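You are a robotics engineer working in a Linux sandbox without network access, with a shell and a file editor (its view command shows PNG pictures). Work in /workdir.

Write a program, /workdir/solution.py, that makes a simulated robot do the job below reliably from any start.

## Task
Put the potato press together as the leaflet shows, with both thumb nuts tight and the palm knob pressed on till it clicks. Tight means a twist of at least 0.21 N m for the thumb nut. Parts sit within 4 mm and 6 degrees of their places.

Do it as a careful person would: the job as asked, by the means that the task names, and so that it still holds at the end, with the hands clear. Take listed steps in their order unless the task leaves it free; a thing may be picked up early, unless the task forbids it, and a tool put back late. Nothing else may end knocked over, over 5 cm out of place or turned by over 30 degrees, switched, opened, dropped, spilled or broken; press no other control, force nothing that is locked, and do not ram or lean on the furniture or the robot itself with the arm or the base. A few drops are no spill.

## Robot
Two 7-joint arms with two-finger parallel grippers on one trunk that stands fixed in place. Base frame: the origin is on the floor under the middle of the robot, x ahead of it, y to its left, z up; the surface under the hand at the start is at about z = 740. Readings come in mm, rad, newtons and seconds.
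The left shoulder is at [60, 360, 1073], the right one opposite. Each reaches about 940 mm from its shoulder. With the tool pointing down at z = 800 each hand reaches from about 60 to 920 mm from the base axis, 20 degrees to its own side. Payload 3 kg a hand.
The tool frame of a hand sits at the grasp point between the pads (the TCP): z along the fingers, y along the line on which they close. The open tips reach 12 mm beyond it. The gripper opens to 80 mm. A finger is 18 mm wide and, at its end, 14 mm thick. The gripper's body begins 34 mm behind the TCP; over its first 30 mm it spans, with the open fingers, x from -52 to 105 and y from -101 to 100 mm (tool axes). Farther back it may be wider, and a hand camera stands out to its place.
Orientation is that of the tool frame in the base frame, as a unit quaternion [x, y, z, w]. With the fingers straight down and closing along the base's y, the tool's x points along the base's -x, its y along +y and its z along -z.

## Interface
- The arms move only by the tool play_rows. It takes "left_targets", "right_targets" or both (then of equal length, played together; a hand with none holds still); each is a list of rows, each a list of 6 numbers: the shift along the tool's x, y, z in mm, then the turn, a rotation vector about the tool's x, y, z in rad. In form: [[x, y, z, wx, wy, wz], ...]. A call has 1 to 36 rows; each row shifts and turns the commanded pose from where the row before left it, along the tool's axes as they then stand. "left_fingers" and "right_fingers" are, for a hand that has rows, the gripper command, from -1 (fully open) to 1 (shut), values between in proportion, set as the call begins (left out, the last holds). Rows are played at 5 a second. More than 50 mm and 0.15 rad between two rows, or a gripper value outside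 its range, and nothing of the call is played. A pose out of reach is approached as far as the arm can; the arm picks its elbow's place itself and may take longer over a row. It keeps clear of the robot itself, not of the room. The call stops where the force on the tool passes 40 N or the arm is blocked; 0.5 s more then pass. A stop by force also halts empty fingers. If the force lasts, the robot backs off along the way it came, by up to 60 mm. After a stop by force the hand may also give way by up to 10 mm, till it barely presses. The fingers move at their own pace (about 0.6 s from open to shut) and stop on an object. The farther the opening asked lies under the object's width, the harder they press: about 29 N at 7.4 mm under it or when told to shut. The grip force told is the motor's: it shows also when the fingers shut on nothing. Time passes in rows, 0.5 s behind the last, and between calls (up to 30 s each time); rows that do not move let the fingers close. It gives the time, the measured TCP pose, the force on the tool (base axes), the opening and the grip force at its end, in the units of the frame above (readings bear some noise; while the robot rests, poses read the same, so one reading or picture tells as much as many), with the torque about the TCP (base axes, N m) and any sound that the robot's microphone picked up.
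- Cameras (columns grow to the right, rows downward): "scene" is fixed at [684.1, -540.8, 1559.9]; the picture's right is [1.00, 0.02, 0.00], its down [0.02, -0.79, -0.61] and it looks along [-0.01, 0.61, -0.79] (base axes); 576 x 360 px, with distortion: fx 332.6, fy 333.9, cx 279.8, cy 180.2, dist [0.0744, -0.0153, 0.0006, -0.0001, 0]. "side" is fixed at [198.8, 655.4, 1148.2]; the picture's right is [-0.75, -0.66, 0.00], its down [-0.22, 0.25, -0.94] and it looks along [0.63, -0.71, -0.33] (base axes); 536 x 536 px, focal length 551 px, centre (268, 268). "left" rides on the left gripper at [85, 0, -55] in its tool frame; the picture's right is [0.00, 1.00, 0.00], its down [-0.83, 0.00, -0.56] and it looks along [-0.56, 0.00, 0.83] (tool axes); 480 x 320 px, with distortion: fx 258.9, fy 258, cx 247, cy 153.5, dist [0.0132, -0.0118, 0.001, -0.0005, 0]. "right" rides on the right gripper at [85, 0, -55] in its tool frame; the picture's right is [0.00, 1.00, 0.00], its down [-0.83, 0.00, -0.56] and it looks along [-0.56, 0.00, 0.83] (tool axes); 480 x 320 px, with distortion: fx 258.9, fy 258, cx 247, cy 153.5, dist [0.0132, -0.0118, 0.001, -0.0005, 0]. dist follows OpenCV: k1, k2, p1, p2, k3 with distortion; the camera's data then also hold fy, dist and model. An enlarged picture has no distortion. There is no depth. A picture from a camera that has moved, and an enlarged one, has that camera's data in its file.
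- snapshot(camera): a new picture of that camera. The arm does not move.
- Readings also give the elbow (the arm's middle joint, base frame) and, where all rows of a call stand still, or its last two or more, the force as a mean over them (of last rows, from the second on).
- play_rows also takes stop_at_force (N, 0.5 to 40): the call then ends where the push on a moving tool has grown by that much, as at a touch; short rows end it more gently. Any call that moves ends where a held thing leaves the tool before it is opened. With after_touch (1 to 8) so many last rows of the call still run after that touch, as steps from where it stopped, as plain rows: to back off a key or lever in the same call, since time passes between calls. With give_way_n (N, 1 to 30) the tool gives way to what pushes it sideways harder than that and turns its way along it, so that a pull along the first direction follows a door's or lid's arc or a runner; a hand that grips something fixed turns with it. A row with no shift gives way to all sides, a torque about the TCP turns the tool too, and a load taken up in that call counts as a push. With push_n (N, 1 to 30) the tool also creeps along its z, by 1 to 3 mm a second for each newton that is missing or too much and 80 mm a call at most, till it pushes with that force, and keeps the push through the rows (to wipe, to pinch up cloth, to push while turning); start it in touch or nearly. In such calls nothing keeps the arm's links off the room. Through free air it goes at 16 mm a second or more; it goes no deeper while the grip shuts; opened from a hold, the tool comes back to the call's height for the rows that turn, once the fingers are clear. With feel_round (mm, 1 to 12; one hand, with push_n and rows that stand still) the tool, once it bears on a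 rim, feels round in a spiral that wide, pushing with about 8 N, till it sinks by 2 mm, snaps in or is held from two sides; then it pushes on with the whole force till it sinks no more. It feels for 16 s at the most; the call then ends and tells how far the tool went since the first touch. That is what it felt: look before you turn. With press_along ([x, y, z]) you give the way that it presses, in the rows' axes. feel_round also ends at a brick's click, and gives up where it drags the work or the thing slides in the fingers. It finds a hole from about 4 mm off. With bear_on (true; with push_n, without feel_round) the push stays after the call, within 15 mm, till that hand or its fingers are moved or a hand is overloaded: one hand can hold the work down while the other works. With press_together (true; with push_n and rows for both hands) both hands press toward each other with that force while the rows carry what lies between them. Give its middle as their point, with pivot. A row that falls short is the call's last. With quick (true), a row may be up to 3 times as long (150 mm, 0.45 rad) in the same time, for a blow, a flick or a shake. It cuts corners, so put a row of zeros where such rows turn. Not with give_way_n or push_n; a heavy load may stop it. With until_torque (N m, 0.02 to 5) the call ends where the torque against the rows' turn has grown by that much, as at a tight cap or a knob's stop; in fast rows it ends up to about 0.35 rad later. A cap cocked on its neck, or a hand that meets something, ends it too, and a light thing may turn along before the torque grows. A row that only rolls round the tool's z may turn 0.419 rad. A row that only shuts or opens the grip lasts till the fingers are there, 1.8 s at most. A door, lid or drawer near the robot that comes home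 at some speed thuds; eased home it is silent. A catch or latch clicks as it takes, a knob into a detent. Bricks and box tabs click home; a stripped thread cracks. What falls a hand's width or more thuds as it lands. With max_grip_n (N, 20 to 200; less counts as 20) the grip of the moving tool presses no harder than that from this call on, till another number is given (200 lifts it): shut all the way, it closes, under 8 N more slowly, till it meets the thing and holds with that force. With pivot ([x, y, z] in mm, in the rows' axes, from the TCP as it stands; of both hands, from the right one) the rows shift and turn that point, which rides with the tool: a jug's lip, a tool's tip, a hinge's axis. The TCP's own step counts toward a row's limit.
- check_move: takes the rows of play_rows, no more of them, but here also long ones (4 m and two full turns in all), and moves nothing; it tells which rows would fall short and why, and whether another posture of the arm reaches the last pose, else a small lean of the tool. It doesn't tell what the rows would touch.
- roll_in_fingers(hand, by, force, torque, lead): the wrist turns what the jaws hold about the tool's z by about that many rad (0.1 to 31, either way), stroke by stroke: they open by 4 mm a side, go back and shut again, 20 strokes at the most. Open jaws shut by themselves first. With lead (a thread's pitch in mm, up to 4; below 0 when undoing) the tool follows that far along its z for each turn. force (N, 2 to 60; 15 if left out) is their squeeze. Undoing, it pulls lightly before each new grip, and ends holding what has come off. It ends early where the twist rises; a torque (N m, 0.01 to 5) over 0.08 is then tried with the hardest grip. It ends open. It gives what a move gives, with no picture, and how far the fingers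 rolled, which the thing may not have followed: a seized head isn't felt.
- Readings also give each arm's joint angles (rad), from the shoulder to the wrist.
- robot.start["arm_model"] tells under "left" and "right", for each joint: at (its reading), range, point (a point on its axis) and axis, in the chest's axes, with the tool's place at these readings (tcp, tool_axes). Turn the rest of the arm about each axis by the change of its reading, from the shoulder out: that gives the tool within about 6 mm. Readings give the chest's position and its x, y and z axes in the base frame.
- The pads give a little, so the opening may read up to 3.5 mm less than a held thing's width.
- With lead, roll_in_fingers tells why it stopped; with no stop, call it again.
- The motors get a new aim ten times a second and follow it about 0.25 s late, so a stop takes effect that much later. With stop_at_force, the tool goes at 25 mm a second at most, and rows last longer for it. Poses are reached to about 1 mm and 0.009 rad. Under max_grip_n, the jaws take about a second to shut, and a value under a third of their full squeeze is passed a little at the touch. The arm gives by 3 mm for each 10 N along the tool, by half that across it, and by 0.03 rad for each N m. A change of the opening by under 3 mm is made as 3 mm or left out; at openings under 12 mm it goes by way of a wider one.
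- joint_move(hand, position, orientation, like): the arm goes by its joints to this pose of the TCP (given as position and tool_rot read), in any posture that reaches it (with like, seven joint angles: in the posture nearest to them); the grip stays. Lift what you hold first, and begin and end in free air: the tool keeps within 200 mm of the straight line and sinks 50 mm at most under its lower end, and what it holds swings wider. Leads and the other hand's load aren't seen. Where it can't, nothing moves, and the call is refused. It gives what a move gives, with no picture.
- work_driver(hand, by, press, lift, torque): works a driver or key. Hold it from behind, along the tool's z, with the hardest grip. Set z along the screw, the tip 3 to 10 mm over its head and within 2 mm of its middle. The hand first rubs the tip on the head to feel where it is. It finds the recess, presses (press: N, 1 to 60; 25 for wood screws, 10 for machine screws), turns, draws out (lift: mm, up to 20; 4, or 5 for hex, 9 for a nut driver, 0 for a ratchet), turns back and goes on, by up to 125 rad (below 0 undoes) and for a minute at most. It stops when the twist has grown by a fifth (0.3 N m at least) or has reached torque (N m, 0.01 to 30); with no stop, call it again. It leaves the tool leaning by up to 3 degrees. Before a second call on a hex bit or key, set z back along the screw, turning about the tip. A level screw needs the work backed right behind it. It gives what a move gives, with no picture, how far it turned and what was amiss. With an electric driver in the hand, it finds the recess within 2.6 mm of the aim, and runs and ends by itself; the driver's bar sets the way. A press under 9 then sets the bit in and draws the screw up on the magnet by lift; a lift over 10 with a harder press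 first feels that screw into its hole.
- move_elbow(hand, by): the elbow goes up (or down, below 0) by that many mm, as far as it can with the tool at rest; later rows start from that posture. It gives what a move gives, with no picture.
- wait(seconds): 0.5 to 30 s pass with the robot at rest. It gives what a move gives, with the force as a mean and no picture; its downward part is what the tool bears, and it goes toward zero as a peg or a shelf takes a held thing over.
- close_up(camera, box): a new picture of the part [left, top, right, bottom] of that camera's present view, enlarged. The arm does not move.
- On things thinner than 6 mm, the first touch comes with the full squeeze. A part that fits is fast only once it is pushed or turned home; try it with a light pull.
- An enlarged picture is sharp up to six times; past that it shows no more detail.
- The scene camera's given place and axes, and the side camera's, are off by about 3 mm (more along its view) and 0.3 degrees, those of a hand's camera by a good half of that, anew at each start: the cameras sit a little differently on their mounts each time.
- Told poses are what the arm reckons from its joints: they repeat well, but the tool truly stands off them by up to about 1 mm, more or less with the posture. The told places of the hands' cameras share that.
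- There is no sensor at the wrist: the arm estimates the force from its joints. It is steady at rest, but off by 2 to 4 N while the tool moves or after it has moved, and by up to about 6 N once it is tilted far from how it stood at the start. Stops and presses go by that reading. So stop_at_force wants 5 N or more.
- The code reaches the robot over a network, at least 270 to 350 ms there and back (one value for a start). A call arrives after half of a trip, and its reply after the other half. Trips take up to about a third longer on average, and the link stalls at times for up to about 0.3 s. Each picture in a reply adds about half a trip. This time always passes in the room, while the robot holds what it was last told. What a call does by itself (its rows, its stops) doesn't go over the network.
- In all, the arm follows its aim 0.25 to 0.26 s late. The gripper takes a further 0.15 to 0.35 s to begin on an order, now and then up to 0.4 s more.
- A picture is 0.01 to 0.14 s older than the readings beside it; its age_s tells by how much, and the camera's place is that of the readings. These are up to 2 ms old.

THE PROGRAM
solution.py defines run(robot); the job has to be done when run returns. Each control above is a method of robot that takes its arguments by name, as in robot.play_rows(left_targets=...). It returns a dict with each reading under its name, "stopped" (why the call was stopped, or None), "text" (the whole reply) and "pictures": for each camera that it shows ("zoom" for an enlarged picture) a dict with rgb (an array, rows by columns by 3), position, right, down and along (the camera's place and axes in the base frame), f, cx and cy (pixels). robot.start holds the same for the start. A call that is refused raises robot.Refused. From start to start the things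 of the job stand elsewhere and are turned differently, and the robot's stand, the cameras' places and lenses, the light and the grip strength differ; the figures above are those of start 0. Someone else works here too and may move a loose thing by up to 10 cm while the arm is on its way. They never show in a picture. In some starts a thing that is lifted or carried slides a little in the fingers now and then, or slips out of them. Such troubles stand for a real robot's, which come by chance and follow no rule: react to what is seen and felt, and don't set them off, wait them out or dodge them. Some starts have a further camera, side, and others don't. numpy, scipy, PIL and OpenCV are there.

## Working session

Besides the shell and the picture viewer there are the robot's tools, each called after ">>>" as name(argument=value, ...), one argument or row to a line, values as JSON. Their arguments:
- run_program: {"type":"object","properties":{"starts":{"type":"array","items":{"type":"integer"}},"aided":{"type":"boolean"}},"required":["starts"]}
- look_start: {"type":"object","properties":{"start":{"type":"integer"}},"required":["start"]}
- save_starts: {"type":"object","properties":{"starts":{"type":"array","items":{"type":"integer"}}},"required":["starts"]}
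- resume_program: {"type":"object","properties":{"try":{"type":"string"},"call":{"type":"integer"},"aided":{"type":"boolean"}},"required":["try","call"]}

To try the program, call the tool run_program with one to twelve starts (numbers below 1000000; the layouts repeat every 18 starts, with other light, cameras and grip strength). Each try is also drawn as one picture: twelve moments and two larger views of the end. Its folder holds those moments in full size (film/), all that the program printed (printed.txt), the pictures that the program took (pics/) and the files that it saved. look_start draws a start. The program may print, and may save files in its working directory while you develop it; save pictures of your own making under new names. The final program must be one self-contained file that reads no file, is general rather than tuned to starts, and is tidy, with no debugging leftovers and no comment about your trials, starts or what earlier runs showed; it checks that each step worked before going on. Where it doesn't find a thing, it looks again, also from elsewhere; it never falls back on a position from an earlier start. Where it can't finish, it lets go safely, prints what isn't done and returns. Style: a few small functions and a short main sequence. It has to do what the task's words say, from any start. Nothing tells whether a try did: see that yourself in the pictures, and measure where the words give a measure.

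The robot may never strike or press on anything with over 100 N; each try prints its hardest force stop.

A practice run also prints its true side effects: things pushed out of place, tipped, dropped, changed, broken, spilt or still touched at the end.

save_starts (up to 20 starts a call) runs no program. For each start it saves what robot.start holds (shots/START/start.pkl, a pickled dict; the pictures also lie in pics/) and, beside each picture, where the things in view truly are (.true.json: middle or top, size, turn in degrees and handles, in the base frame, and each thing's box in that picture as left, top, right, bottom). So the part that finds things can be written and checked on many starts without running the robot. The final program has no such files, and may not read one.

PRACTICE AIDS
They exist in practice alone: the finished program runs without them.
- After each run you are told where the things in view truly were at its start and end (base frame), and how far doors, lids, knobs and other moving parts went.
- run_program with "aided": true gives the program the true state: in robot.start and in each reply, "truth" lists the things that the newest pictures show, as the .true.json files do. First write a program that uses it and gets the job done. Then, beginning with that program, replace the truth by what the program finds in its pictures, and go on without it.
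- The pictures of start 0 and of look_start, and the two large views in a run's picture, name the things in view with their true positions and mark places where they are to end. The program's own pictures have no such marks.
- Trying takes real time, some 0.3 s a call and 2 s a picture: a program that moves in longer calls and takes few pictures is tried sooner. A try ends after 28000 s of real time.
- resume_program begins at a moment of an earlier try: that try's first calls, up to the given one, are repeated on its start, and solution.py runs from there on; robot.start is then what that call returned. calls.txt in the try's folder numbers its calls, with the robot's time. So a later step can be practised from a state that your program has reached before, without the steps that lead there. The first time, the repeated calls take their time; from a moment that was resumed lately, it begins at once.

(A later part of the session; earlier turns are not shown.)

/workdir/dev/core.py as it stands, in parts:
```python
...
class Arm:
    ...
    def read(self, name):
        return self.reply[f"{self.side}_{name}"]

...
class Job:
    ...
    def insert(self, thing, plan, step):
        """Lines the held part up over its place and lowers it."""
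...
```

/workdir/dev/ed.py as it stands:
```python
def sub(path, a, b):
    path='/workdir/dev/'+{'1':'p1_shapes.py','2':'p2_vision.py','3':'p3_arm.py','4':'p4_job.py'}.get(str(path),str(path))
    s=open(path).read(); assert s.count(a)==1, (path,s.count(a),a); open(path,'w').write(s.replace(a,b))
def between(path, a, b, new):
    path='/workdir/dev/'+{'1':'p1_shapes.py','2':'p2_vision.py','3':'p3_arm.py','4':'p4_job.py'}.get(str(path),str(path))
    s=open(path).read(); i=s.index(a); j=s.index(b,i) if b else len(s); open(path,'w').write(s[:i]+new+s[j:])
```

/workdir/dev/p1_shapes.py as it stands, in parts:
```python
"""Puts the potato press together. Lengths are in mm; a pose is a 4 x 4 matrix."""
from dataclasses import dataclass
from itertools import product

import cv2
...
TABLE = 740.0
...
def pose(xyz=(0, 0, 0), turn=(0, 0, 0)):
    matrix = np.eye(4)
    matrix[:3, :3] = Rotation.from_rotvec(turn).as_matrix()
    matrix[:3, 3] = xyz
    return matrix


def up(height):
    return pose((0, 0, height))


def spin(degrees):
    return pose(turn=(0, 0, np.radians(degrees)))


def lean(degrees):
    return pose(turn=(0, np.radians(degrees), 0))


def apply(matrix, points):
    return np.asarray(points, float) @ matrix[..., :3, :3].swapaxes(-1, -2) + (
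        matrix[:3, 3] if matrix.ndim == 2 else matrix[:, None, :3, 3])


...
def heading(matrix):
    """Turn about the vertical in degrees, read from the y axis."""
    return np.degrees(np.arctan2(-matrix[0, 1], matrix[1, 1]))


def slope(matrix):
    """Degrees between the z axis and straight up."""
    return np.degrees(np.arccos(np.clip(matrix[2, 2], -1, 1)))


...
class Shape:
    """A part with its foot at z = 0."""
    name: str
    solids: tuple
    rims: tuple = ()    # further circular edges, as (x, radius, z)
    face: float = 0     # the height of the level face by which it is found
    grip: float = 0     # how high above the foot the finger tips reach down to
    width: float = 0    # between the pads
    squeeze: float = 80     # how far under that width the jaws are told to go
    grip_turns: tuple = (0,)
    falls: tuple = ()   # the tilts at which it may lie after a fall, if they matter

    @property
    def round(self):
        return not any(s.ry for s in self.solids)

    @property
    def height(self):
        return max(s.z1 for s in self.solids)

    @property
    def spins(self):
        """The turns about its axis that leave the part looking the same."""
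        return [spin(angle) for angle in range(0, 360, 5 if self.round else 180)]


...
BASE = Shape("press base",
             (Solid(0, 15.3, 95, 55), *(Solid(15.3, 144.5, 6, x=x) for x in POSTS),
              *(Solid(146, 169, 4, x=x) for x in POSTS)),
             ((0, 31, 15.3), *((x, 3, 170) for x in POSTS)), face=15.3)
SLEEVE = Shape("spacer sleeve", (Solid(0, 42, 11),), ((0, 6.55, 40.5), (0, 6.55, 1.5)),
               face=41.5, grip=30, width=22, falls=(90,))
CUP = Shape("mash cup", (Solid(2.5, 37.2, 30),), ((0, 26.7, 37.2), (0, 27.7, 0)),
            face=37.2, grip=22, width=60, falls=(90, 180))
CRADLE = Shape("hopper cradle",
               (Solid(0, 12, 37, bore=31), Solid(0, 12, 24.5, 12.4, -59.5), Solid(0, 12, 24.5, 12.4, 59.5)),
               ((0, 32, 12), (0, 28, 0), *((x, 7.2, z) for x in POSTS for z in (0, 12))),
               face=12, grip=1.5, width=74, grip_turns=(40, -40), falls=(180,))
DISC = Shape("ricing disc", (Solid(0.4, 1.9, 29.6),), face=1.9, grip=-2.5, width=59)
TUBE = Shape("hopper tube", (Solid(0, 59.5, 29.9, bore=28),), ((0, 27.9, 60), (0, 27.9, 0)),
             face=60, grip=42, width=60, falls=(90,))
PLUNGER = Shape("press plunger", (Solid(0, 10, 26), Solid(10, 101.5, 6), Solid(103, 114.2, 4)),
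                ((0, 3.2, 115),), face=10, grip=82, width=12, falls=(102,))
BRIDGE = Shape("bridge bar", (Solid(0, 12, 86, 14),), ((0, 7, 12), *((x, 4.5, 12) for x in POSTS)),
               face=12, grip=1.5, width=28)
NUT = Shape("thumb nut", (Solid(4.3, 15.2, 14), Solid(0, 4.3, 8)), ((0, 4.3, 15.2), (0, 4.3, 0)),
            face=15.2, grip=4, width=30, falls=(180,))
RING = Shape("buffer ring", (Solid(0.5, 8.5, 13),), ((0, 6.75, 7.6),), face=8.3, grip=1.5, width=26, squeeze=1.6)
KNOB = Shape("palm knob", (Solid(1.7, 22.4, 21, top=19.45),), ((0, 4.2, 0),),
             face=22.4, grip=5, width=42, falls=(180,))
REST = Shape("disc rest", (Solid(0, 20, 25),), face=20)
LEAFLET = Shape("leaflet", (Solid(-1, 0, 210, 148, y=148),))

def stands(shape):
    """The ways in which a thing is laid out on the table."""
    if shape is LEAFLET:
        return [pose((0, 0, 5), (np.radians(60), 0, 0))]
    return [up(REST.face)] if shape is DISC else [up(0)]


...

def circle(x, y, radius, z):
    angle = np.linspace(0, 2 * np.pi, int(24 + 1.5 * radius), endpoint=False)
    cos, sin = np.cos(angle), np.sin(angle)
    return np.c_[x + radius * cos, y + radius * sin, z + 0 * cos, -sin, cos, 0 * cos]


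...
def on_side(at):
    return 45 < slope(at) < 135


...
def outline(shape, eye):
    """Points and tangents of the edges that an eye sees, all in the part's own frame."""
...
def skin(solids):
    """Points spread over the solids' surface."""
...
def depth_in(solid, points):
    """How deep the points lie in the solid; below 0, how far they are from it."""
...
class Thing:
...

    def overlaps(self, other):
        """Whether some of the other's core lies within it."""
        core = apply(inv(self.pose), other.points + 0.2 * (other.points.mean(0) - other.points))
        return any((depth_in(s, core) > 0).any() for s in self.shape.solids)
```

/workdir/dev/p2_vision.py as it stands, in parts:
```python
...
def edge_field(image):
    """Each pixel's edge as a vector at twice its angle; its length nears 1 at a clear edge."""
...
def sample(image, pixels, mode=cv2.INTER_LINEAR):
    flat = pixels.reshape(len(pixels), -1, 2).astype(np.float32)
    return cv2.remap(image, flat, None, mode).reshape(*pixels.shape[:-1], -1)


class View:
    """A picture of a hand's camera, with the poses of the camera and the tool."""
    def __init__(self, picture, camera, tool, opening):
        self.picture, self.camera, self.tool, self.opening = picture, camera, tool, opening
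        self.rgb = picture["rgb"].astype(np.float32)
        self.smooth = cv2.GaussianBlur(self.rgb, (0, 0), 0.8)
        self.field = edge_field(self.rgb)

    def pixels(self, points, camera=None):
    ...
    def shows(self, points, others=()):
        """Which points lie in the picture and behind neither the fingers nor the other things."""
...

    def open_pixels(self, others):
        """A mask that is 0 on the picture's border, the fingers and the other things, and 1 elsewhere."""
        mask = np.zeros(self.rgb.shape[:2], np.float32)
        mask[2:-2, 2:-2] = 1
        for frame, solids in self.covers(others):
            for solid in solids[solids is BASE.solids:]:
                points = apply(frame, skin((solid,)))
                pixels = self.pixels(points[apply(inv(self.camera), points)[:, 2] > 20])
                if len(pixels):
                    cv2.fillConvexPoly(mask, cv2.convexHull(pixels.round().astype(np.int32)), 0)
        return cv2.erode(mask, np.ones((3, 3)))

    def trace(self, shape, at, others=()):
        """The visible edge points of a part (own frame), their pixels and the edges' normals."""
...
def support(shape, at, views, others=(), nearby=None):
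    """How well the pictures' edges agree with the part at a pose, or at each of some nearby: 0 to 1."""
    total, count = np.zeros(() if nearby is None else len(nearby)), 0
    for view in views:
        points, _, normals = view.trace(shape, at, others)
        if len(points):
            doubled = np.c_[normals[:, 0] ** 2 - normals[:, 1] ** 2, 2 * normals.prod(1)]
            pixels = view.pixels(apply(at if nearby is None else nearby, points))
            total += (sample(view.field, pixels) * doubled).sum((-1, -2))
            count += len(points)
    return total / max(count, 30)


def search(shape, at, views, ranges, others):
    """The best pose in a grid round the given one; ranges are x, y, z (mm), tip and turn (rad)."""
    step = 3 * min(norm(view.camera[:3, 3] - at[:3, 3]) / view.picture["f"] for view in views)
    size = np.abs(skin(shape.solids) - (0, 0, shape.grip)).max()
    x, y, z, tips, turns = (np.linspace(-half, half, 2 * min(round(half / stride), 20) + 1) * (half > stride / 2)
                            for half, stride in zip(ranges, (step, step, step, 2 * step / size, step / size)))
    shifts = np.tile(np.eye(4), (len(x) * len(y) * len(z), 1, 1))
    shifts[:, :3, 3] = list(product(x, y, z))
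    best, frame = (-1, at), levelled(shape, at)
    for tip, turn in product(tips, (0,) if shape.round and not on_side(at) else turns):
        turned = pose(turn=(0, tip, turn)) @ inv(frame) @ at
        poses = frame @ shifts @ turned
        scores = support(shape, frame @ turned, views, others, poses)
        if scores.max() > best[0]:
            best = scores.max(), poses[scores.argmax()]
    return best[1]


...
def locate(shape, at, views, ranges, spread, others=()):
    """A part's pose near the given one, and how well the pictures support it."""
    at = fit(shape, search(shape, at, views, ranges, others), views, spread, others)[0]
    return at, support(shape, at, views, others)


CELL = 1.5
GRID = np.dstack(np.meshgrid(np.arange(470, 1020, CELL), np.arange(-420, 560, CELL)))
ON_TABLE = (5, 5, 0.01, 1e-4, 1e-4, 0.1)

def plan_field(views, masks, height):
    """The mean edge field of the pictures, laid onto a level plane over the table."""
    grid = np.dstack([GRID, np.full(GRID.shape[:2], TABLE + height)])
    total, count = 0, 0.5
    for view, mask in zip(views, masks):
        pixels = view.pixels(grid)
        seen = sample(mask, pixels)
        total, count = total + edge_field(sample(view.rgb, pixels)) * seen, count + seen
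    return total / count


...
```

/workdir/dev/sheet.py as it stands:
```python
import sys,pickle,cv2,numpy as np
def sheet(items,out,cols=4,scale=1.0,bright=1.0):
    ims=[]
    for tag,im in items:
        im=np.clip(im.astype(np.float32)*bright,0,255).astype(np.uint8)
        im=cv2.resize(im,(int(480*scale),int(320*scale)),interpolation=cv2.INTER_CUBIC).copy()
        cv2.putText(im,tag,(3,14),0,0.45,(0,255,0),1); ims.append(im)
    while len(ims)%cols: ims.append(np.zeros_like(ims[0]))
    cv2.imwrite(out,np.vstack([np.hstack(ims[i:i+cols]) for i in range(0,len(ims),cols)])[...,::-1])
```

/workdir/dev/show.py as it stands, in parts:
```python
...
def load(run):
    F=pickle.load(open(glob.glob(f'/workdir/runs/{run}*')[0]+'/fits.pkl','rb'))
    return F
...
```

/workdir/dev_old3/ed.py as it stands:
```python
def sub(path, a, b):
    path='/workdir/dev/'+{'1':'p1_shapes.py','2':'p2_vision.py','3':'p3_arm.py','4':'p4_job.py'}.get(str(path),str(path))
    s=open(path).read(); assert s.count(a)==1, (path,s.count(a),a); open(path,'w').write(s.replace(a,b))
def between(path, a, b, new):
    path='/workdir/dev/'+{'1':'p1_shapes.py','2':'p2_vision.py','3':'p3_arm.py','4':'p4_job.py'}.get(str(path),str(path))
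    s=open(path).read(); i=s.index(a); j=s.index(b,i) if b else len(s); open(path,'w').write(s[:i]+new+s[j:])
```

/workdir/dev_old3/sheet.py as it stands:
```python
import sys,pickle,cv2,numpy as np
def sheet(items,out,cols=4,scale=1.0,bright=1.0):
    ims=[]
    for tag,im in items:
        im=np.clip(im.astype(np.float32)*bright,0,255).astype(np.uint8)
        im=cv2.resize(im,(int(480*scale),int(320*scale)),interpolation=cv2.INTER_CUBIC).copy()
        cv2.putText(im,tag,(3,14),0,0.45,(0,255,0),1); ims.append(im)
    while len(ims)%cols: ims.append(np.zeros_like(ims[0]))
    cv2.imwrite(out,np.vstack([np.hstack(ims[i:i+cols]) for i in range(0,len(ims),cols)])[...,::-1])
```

```bash
cd /workdir/dev && python3 - <<'E'
from ed import *
sub(1,'''    falls: tuple = ()   # the tilts at which it may lie after a fall, if they matter
''','''    falls: tuple = ()   # the tilts at which it may lie after a fall, and from which it has to be righted
    foot: float = 0     # how high above the foot it is then taken
''')
sub(1,'width=22, falls=(90,))','width=22, falls=(90,), foot=14)')
sub(1,'width=60, falls=(90, 180))','width=60, falls=(90, 180), foot=9)')
sub(1,'grip_turns=(40, -40), falls=(180,))','grip_turns=(40, -40), falls=(180,), foot=4.5)')
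sub(1,'grip=42, width=60, falls=(90,))','grip=42, width=60, falls=(90,), foot=20)')
sub(1,'falls=(102,))','falls=(102,), foot=35)')
sub(1,'width=30, falls=(180,))','width=30, falls=(180,), foot=6)')
sub(1,'width=42, falls=(180,))','width=42, falls=(180,), foot=9)')
between(1,'def stands(','def circle','''def standing(shape):
    """How a thing is laid out on the table."""
    if shape is LEAFLET:
        return pose((0, 0, 5), (np.radians(60), 0, 0))
    return up(REST.face if shape is DISC else 0)


def landings(shape):
    """The ways in which a part may lie on a level face after a fall."""
    return [up(0)] + [up(-apply(lean(tilt), skin(shape.solids))[:, 2].min()) @ lean(tilt) for tilt in shape.falls]


def end_over_end(shape, at):
    return at @ up(shape.height) @ lean(180)


''')
sub(1,'from dataclasses import dataclass\nfrom itertools import product\n','from contextlib import suppress\nfrom dataclasses import dataclass\nfrom itertools import chain, islice, product\n')

sub(2,'''    def open_pixels(self, others):
        """A mask that is 0 on the picture's border, the fingers and the other things, and 1 elsewhere."""
''','''    def without(self, others):
        """The view with no edges on the picture's border, the fingers and the other things."""
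''')
sub(2,'solids[solids is BASE.solids:]:','solids[1:] if solids is BASE.solids else solids:')
sub(2,'''        return cv2.erode(mask, np.ones((3, 3)))
''','''        view = View(self.picture, self.camera, self.tool, self.opening)
        view.mask = cv2.erode(mask, np.ones((3, 3)))
        view.field *= view.mask[..., None]
        return view
''')
sub(2,'''        self.field = edge_field(self.rgb)
''','''        self.field, self.mask = edge_field(self.rgb), None
''')
sub(2,'''    x, y, z, tips, turns = (np.linspace(-half, half, 2 * min(round(half / stride), 20) + 1) * (half > stride / 2)
''','''    x, y, z, tips, turns = (np.linspace(-half, half, 2 * min(round(half / stride), 36) + 1) * (half > stride / 2)
''')
between(2,'def plan_field(',None,'''def plan_field(views, height):
    """The mean edge field of the pictures, laid onto a level plane over the table."""
    grid = np.dstack([GRID, np.full(GRID.shape[:2], TABLE + height)])
    total, count = 0, 0.5
    for view in views:
        pixels = view.pixels(grid)
        seen = sample(view.mask, pixels)
        total, count = total + edge_field(sample(view.rgb, pixels)) * seen, count + seen
    return total / count


def guesses(shape, views):
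    """The poses on the table at which the pictures best show the edges of a thing's level face."""
    rest = standing(shape)
    height = apply(rest, (0, 0, shape.face))[2]
    points, tangents = outline(shape, apply(inv(rest), (0, 0, 1e4)))
    level = np.abs(apply(rest, points)[:, 2] - height) < 2
    field, half = plan_field(views, height), int(norm(points[level, :2], axis=1).max() / CELL) + 2
    turns = (0,) if shape.round else range(-130, -50) if shape is LEAFLET else range(0, 180, 2)
    scores = []
    for turn in turns:
        placed = spin(turn) @ rest
        cells = np.round(apply(placed, points[level])[:, 1::-1] / CELL).astype(int) + half
        tx, ty, _ = placed[:3, :3] @ tangents[level].T
        kernel = np.zeros((2 * half + 1, 2 * half + 1, 2), np.float32)
        np.add.at(kernel, tuple(cells.T), np.c_[ty * ty - tx * tx, -2 * tx * ty])
        scores.append(sum(cv2.filter2D(field[..., k], -1, kernel[..., k], borderType=cv2.BORDER_CONSTANT)
                          for k in (0, 1)))
    best, which = np.max(scores, 0), np.argmax(scores, 0)
    peaks = sorted(map(tuple, np.argwhere(best == maximum_filter(best, max(15, half)))), key=lambda c: -best[c])
    return [pose((*GRID[cell], TABLE)) @ spin(turns[which[cell]]) @ rest for cell in peaks[:6]]


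def find(wanted, views, known, least):
    """As many of the wanted shapes as the pictures show standing on the table, beside the known things."""
    finds, bare = [], [view.without(known) for view in views]
    for shape in dict.fromkeys(wanted):
        ranges, spread = (7, 7, 0, 0, 0.02), ON_TABLE
        if shape is LEAFLET:
            ranges, spread = (30, 3, 0, 0, 0), (10, 3, 3, 0.01, 0.01, 0.01)
        finds += [(shape, *locate(shape, at, views, ranges, spread, known)) for at in guesses(shape, bare)]
    found = []
    for shape, at, score in sorted(finds, key=lambda entry: -entry[2]):
        thing = Thing(shape, at)
        missing = wanted.count(shape) > sum(t.shape is shape for t in found)
        if missing and score > least and thing.clear_of(known + found):
            found.append(thing)
            thing.score = score  # dbg
    return found


def hunt(shape, spots, views, known):
    """Yields, patch by patch round the spots, the poses at which the pictures may show a fallen part."""
    bare = [view.without(known) for view in views]
    for spot, rest in product(spots, landings(shape)):
        near = [view for view in bare if view.shows(spot[None, :3, 3])[0]]
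        if near:
            at = spot @ pose(-apply(rest, (0, 0, shape.grip)) * (1, 1, 0)) @ rest
            at = search(shape, at, near, (40, 40, 0, 0, np.pi), ())
            at, score = locate(shape, at, views, (4, 4, 0, 0, 0.1), ON_TABLE, known)
            if score > 0.3: print('      hunt', at[:3, 3].round(), slope(at).round(), score.round(2))  # dbg
            if score > 0.42 and Thing(shape, at).clear_of(known):
                yield at
''')
between(1,'    def overlaps(',None,'''    def overlaps(self, other):
        """Whether some of the other's core lies within it."""
        core = apply(inv(self.pose), other.points + 0.2 * (other.points.mean(0) - other.points))
        return any((depth_in(s, core) > 0).any() for s in self.shape.solids)

    def clear_of(self, others):
        return not any(self.overlaps(other) or other.overlaps(self) for other in others)
''')
E
cat p1_shapes.py p2_vision.py > /tmp/c12.py; cat > /tmp/t1.py <<'E'
import sys,pickle,time,glob; sys.path.insert(0,'/tmp')
from c12 import *
SH={s.name:s for s in list(globals().values()) if isinstance(s,Shape)}
ALL=[LEAFLET,SLEEVE,SLEEVE,CUP,CRADLE,DISC,TUBE,PLUNGER,BRIDGE,NUT,NUT,RING,KNOB]
cases=(('017_start43','tipped',['spacer sleeve','press plunger']),('017_start47','tipped',['mash cup','thumb nut']),('012_start37','survey',['spacer sleeve']),('015_start45','survey',['hopper tube']))
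for run,tag,names in [cases[int(a)] for a in sys.argv[1:]]:
    K=[k for k in pickle.load(open(f'/workdir/runs/{run}/kept.pkl','rb')) if k[0]==tag]
    k=K[min(1,len(K)-1)]
    vs=[View(*v) for v in k[2]]
    print(run,len(vs),[(t['name'],t['centre'],t['tilt']) for kk in K for t in kk[3] or () if t['name'] in names and t['tilt']>40])
    base=find([BASE],vs,[],0.3)
    known=base+find([s for s in ALL if s.name not in names],vs,base,0.6)
    print([t.shape.name for t in known])
    spots=[pose((x,y,TABLE)) for x in range(520,1001,80) for y in range(-400,401,80)]
    for n in names:
        s=SH[n]; t0=time.time()
        for at in hunt(s,spots,vs,known): print('   YIELD',n,apply(at,(0,0,s.height/2)).round())
        print(time.time()-t0)
E
(python3 /tmp/t1.py 0 > /tmp/o0 2>&1 &  python3 /tmp/t1.py 1 2 3 > /tmp/o1 2>&1; wait); cat /tmp/o0 /tmp/o1
```

```text
017_start43 8 [('spacer sleeve', [510.0, 344.0, 751.0], 90), ('press plunger', [569.0, -46.0, 756.0], 102)]
['press base', 'leaflet', 'bridge bar', 'palm knob', 'thumb nut', 'thumb nut', 'ricing disc', 'hopper cradle', 'mash cup', 'buffer ring', 'hopper tube']
      hunt [ 484. -275.  751.] 90.0 0.36
      hunt [ 483. -275.  751.] 90.0 0.36
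      hunt [484. -61. 751.] 90.0 0.37
      hunt [554. -31. 740.] 0.0 0.7
   YIELD spacer sleeve [554. -31. 761.]
      hunt [526. -11. 751.] 90.0 0.36
      hunt [484.  89. 751.] 90.0 0.36
      hunt [484. 116. 751.] 90.0 0.33
      hunt [483. 210. 751.] 90.0 0.33
      hunt [496. 359. 751.] 90.0 0.66
   YIELD spacer sleeve [511. 344. 751.]
      hunt [484. 375. 751.] 90.0 0.32
      hunt [747. -13. 751.] 90.0 0.37
      hunt [705. -17. 751.] 90.0 0.37
      hunt [695. 151. 751.] 90.0 0.36
      hunt [771.  -5. 751.] 90.0 0.39
      hunt [793. 170. 751.] 90.0 0.32
      hunt [851. 285. 751.] 90.0 0.34
      hunt [867. 249. 751.] 90.0 0.42
      hunt [957. 289. 751.] 90.0 0.43
   YIELD spacer sleeve [956. 268. 751.]
      hunt [877. 248. 751.] 90.0 0.37
      hunt [1045.  -70.  740.] 0.0 0.39
      hunt [1037. -139.  751.] 90.0 0.44
   YIELD spacer sleeve [1039. -118.  751.]
      hunt [1043.  -57.  751.] 90.0 0.44
   YIELD spacer sleeve [1030.  -41.  751.]
70.58576846122742
      hunt [578.   9. 768.] 102.0 0.32
      hunt [578.   9. 768.] 102.0 0.32
      hunt [884. 188. 768.] 102.0 0.55
   YIELD press plunger [885. 244. 756.]
      hunt [953. -38. 768.] 102.0 0.32
      hunt [895. 187. 768.] 102.0 0.59
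   YIELD press plunger [896. 243. 756.]
      hunt [969. -38. 768.] 102.0 0.3
      hunt [ 984. -112.  740.] 0.0 0.31
      hunt [969. -38. 768.] 102.0 0.31
      hunt [989.  26. 768.] 102.0 0.57
   YIELD press plunger [1017.  -22.  756.]
      hunt [995. 262. 740.] 0.0 0.31
      hunt [957. 188. 768.] 102.0 0.48
   YIELD press plunger [955. 244. 756.]
      hunt [913. 267. 768.] 102.0 0.35
222.07752132415771
017_start47 8 [('mash cup', [706.0, 236.0, 770.0], 90), ('thumb nut', [685.0, -168.0, 747.0], 180), ('thumb nut', [493.0, -115.0, 747.0], 180)]
['press base', 'leaflet', 'bridge bar', 'spacer sleeve', 'palm knob', 'ricing disc', 'buffer ring']
      hunt [ 480. -286.  770.] 90.0 0.43
   YIELD mash cup [ 498. -286.  770.]
      hunt [ 480. -258.  770.] 90.0 0.38
      hunt [ 479. -200.  770.] 90.0 0.35
      hunt [479. -36. 770.] 90.0 0.43
   YIELD mash cup [498. -36. 770.]
      hunt [480.  -5. 770.] 90.0 0.48
   YIELD mash cup [499.  -5. 770.]
      hunt [519.  39. 770.] 90.0 0.42
      hunt [518. 153. 770.] 90.0 0.43
   YIELD mash cup [499. 153. 770.]
      hunt [482. 277. 770.] 90.0 0.41
      hunt [482. 276. 770.] 90.0 0.41
      hunt [482. 372. 770.] 90.0 0.41
      hunt [606. 134. 770.] 90.0 0.45
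   YIELD mash cup [588. 127. 770.]
      hunt [571. 116. 770.] 90.0 0.47
   YIELD mash cup [588. 124. 770.]
      hunt [709. 235. 740.] 0.0 0.33
      hunt [720. 225. 770.] 90.0 0.67
   YIELD mash cup [705. 236. 770.]
      hunt [709. 237. 777.] 180.0 0.32
      hunt [ 821. -308.  770.] 90.0 0.3
      hunt [861. 245. 740.] 0.0 0.34
      hunt [ 975. -117.  770.] 90.0 0.32
      hunt [901. 113. 770.] 90.0 0.83
      hunt [874. 126. 777.] 180.0 0.45
      hunt [912. 286. 770.] 90.0 0.32
      hunt [1031.  -75.  770.] 90.0 0.63
   YIELD mash cup [1042.  -91.  770.]
      hunt [1050.  -65.  770.] 90.0 0.83
   YIELD mash cup [1039.  -50.  770.]
      hunt [1022.  200.  770.] 90.0 0.61
   YIELD mash cup [1040.  195.  770.]
      hunt [944. 266. 770.] 90.0 0.31
122.14636158943176
      hunt [ 493. -119.  740.] 0.0 0.4
      hunt [ 491. -114.  755.] 180.0 0.7
   YIELD thumb nut [ 491. -114.  748.]
      hunt [ 491. -115.  740.] 0.0 0.79
   YIELD thumb nut [ 491. -115.  748.]
      hunt [ 492. -114.  755.] 180.0 0.7
   YIELD thumb nut [ 492. -114.  748.]
      hunt [550. 102. 755.] 180.0 0.47
      hunt [560. 200. 740.] 0.0 0.57
   YIELD thumb nut [560. 200. 748.]
      hunt [554. 199. 755.] 180.0 0.49
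   YIELD thumb nut [554. 199. 748.]
      hunt [559. 200. 740.] 0.0 0.63
   YIELD thumb nut [559. 200. 748.]
      hunt [554. 198. 755.] 180.0 0.47
   YIELD thumb nut [554. 198. 748.]
      hunt [564. 259. 740.] 0.0 0.55
      hunt [569. 263. 755.] 180.0 0.58
      hunt [ 683. -167.  740.] 0.0 0.78
   YIELD thumb nut [ 683. -167.  748.]
      hunt [ 684. -168.  755.] 180.0 0.66
   YIELD thumb nut [ 684. -168.  748.]
      hunt [697. -55. 755.] 180.0 0.31
      hunt [707. 119. 755.] 180.0 0.37
      hunt [707. 119. 755.] 180.0 0.37
      hunt [ 763. -275.  740.] 0.0 0.55
      hunt [ 764. -276.  755.] 180.0 0.52
      hunt [750. -40. 755.] 180.0 0.61
      hunt [ 849. -135.  740.] 0.0 0.38
      hunt [ 851. -136.  755.] 180.0 0.36
      hunt [845. 191. 740.] 0.0 0.73
      hunt [834. 255. 740.] 0.0 0.36
29.38260245323181
012_start37 8 [('spacer sleeve', [779.0, 126.0, 751.0], 90), ('spacer sleeve', [779.0, 126.0, 751.0], 90)]
['press base', 'leaflet', 'bridge bar', 'thumb nut', 'thumb nut', 'palm knob', 'ricing disc', 'hopper cradle', 'hopper tube', 'buffer ring', 'mash cup', 'press plunger']
      hunt [ 516. -352.  751.] 90.0 0.39
      hunt [ 483. -294.  751.] 90.0 0.4
      hunt [ 483. -267.  751.] 90.0 0.47
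      hunt [ 525. -121.  751.] 90.0 0.36
      hunt [483. -86. 751.] 90.0 0.34
      hunt [484.  27. 751.] 90.0 0.38
      hunt [484. 189. 751.] 90.0 0.38
      hunt [484. 274. 751.] 90.0 0.35
      hunt [485. 349. 751.] 90.0 0.33
      hunt [485. 441. 751.] 90.0 0.39
      hunt [ 624. -437.  751.] 90.0 0.37
      hunt [614. -48. 751.] 90.0 0.32
      hunt [663. 407. 751.] 90.0 0.39
      hunt [ 670. -437.  751.] 90.0 0.46
   YIELD spacer sleeve [ 669. -416.  751.]
      hunt [ 739. -103.  751.] 90.0 0.4
      hunt [743.  35. 751.] 90.0 0.33
      hunt [744.  63. 751.] 90.0 0.51
      hunt [617. 174. 751.] 90.0 0.34
      hunt [622. 404. 751.] 90.0 0.39
      hunt [ 730. -353.  751.] 90.0 0.37
      hunt [ 787. -220.  751.] 90.0 0.38
      hunt [752. -91. 740.] 0.0 0.36
      hunt [ 796. -117.  751.] 90.0 0.47
      hunt [799. 131. 751.] 90.0 0.77
   YIELD spacer sleeve [779. 125. 751.]
      hunt [759. 120. 751.] 90.0 0.77
   YIELD spacer sleeve [779. 125. 751.]
      hunt [ 796. -117.  751.] 90.0 0.46
      hunt [801.  72. 751.] 90.0 0.4
      hunt [799.  31. 751.] 90.0 0.41
      hunt [848. 181. 751.] 90.0 0.33
      hunt [ 899. -395.  751.] 90.0 0.35
      hunt [ 869. -170.  751.] 90.0 0.54
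   YIELD spacer sleeve [ 882. -186.  751.]
80.1705253124237
015_start45 8 [('hopper tube', [793.0, 215.0, 770.0], 90), ('hopper tube', [793.0, 215.0, 770.0], 90)]
['press base', 'leaflet', 'bridge bar', 'palm knob', 'thumb nut', 'thumb nut', 'ricing disc', 'hopper cradle', 'spacer sleeve', 'buffer ring', 'mash cup', 'press plunger']
      hunt [ 515. -367.  740.] 0.0 0.33
      hunt [ 545. -366.  770.] 90.0 0.65
   YIELD hopper tube [ 515. -366.  770.]
      hunt [ 485. -297.  770.] 90.0 0.42
   YIELD hopper tube [ 515. -297.  770.]
      hunt [ 485. -242.  770.] 90.0 0.43
      hunt [ 486. -115.  770.] 90.0 0.5
   YIELD hopper tube [ 515. -115.  770.]
      hunt [486. -75. 770.] 90.0 0.53
   YIELD hopper tube [515. -75. 770.]
      hunt [486. -15. 770.] 90.0 0.31
      hunt [484. 125. 770.] 90.0 0.46
   YIELD hopper tube [514. 124. 770.]
      hunt [485. 203. 770.] 90.0 0.52
   YIELD hopper tube [514. 203. 770.]
      hunt [485. 222. 770.] 90.0 0.47
   YIELD hopper tube [515. 221. 770.]
      hunt [484. 366. 770.] 90.0 0.46
   YIELD hopper tube [514. 366. 770.]
      hunt [485. 399. 770.] 90.0 0.49
   YIELD hopper tube [514. 398. 770.]
      hunt [ 577. -336.  770.] 90.0 0.49
      hunt [ 611. -396.  770.] 90.0 0.36
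      hunt [ 701. -337.  770.] 90.0 0.42
      hunt [ 725. -396.  770.] 90.0 0.42
   YIELD hopper tube [ 725. -367.  770.]
      hunt [672. -91. 770.] 90.0 0.31
      hunt [692.  14. 770.] 90.0 0.32
      hunt [724. 147. 740.] 0.0 0.3
      hunt [ 743. -336.  770.] 90.0 0.43
   YIELD hopper tube [ 743. -366.  770.]
      hunt [ 763. -396.  770.] 90.0 0.42
      hunt [724. 147. 740.] 0.0 0.3
      hunt [762. 321. 740.] 0.0 0.73
   YIELD hopper tube [762. 321. 770.]
      hunt [753. 290. 770.] 90.0 0.33
      hunt [ 808. -337.  770.] 90.0 0.39
      hunt [ 808. -396.  770.] 90.0 0.39
      hunt [ 955. -336.  770.] 90.0 0.38
      hunt [ 955. -396.  770.] 90.0 0.37
      hunt [ 910. -149.  770.] 90.0 0.36
      hunt [ 895. -208.  770.] 90.0 0.45
   YIELD hopper tube [ 897. -179.  770.]
      hunt [ 955. -336.  770.] 90.0 0.38
      hunt [ 955. -396.  770.] 90.0 0.37
      hunt [ 959. -198.  770.] 90.0 0.31
      hunt [1054. -134.  770.] 90.0 0.33
      hunt [978. 155. 770.] 90.0 0.32
157.32553935050964
```

```bash
cd /workdir/dev && python3 - <<'E'
from ed import *
sub(2,'return total / max(count, 30)','return total / max(count, min(100, 35 * len(views)))')
sub(2,'if score > 0.3: print','if score > 0.5: print')
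sub(2,'if score > 0.42 and Thing','if score > 0.5 and Thing')
E
cat p1_shapes.py p2_vision.py > /tmp/c12.py; cat > /tmp/t2.py <<'E'
import sys,pickle,time,glob; sys.path.insert(0,'/tmp'); sys.path.insert(0,'/workdir/dev')
from c12 import *
from sheet import sheet
SH={s.name:s for s in list(globals().values()) if isinstance(s,Shape)}
def draw(v,shape,at,oth=(),gain=None,col=(0,255,0)):
    im=cv2.resize(v.picture['rgb'],None,fx=2,fy=2,interpolation=cv2.INTER_CUBIC)
    im=np.clip(im*(gain or min(2,215/np.percentile(im,97))),0,255).astype(np.uint8)
    for u in v.trace(shape,at,oth)[1]: cv2.circle(im,(int(round(u[0]*2+.5)),int(round(u[1]*2+.5))),2,col,-1)
    return im
out=[]
for r in (43,46,47):
    for tag,t,vs,truth in pickle.load(open(f'/workdir/runs/017_start{r}/kept.pkl','rb')):
        if tag in SH and SH[tag].falls:
            s=SH[tag]; vs=[View(*v) for v in vs]
            for x in truth:
                if x['name']==tag and vs[0].shows(np.array([x['centre']]))[0] and (x['tilt'] in s.falls or x['tilt']==0):
                    res=[]
                    for rest in landings(s):
                        at=pose((*x['centre'][:2],TABLE))@pose(-apply(rest,(0,0,s.grip))*(1,1,0))@rest
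                        at=search(s,at,vs,(35,35,0,0,np.pi) if on_side(at) else (8,8,0,0,0),())
                        at,sc=locate(s,at,vs,(4,4,0,0,.1),ON_TABLE)
                        res.append((sc,at)); 
                        if on_side(at): res.append(locate(s,end_over_end(s,at),vs,(6,6,0,0,.1),ON_TABLE)[::-1])
                    print(r,tag,x['centre'],x['tilt'],[(round(slope(a)),round(sc,2)) for sc,a in res])
                    for sc,at in sorted(res,key=lambda e:-e[0])[:2]: out.append((f'{tag} {sc:.2f}',draw(vs[0],s,at)))
sheet(out,'/workdir/pics/a.png',4,1)
E
python3 /tmp/t2.py
```

```text
43 spacer sleeve [510.0, 344.0, 751.0] 90 [(0, np.float64(0.15)), (90, np.float64(0.77)), (90, np.float64(0.76))]
43 press plunger [569.0, -46.0, 756.0] 102 [(0, np.float64(0.07)), (102, np.float64(0.36)), (78, np.float64(0.19))]
46 mash cup [630.0, 164.0, 759.0] 180 [(0, np.float64(0.65)), (90, np.float64(0.2)), (90, np.float64(0.19)), (180, np.float64(0.8))]
47 mash cup [706.0, 236.0, 770.0] 90 [(0, np.float64(0.25)), (90, np.float64(0.7)), (90, np.float64(0.65)), (180, np.float64(0.27))]
47 thumb nut [685.0, -168.0, 747.0] 180 [(0, np.float64(0.81)), (180, np.float64(0.82))]
47 thumb nut [493.0, -115.0, 747.0] 180 [(0, np.float64(0.81)), (180, np.float64(0.86))]
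```

View /workdir/pics/a.png

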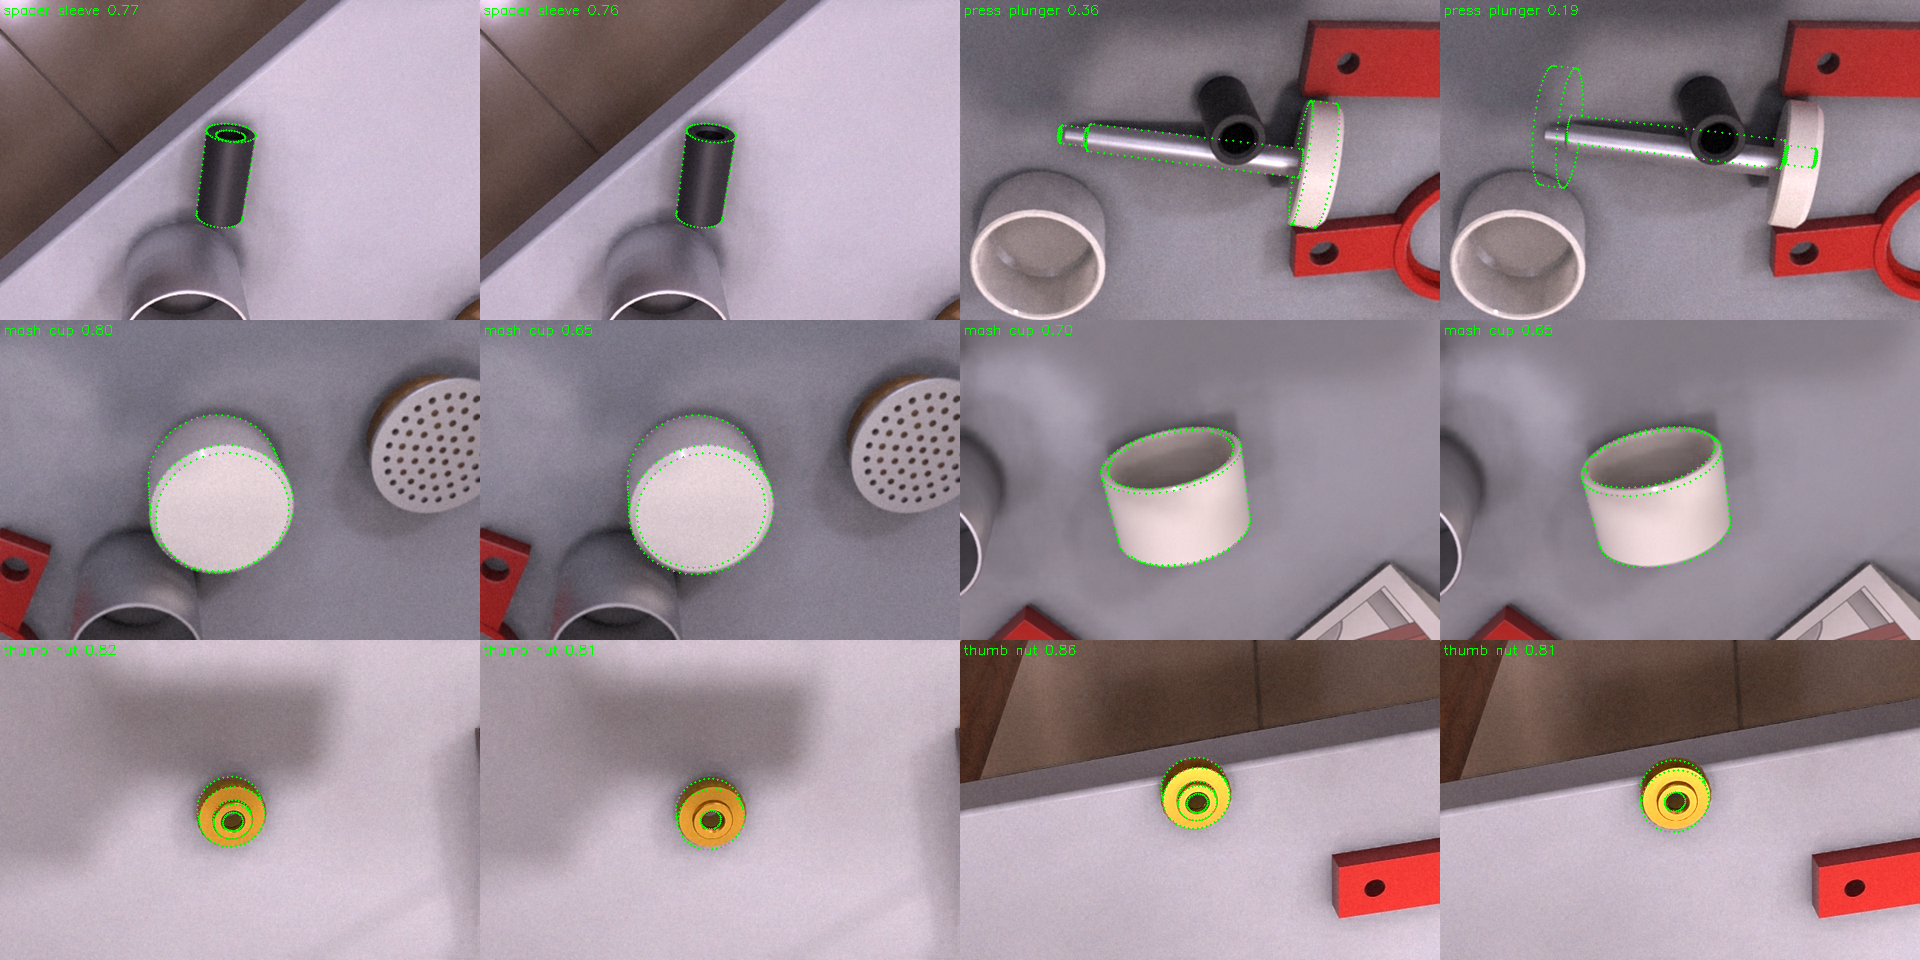

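```bash
cd /workdir/dev && cat > /tmp/t3.py <<'E'
exec(open('/tmp/t2.py').read().split('out=[]')[0])
K=pickle.load(open(f'/workdir/runs/017_start43/kept.pkl','rb'))
vs=[View(*v) for k in K if k[0]=='press plunger' for v in k[2]]
sv=[View(*v) for k in K if k[0]=='tipped' for v in k[2]]
s=PLUNGER; oth=[Thing(SLEEVE,pose((554,-31,740)))]
rest=landings(s)[1]
at=pose((569,-46,TABLE))@pose(-apply(rest,(0,0,s.grip))*(1,1,0))@rest
at=search(s,at,vs,(45,45,0,0,np.pi),oth)
out=[]
for sp in (ON_TABLE,(5,5,3,1e-4,.05,.1)):
    b,sc=locate(s,at,vs,(6,6,0,0,.1),sp,oth); print(b[:3,3].round(1),slope(b),heading(b),sc,[support(s,b,[v],oth).round(2) for v in vs+sv],support(s,b,sv,oth))
    out+=[(f'{sc:.2f}',draw(v,s,b,oth)) for v in vs]
out+=[('sv',draw(v,s,b,oth)) for v in sv if v.shows(b[None,:3,3])[0]][:2]
sheet(out,'/workdir/pics/a.png',3,1.3)
E
python3 /tmp/t3.py
```

```text
[576.8   7.2 767.7] 102.00004823890566 -99.83707920278987 0.34748601317955463 [np.float64(0.31), np.float64(0.38), np.float64(0.26), np.float64(0.0), np.float64(0.0), np.float64(0.3), np.float64(0.0), np.float64(0.0), np.float64(0.0), np.float64(0.43)] 0.33538742595899784
[576.5   6.9 768.4] 103.66131799126866 -99.19701430964757 0.40159967573813504 [np.float64(0.41), np.float64(0.39), np.float64(0.18), np.float64(0.0), np.float64(0.0), np.float64(0.28), np.float64(0.0), np.float64(0.0), np.float64(0.0), np.float64(0.48)] 0.3263354224815934
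```

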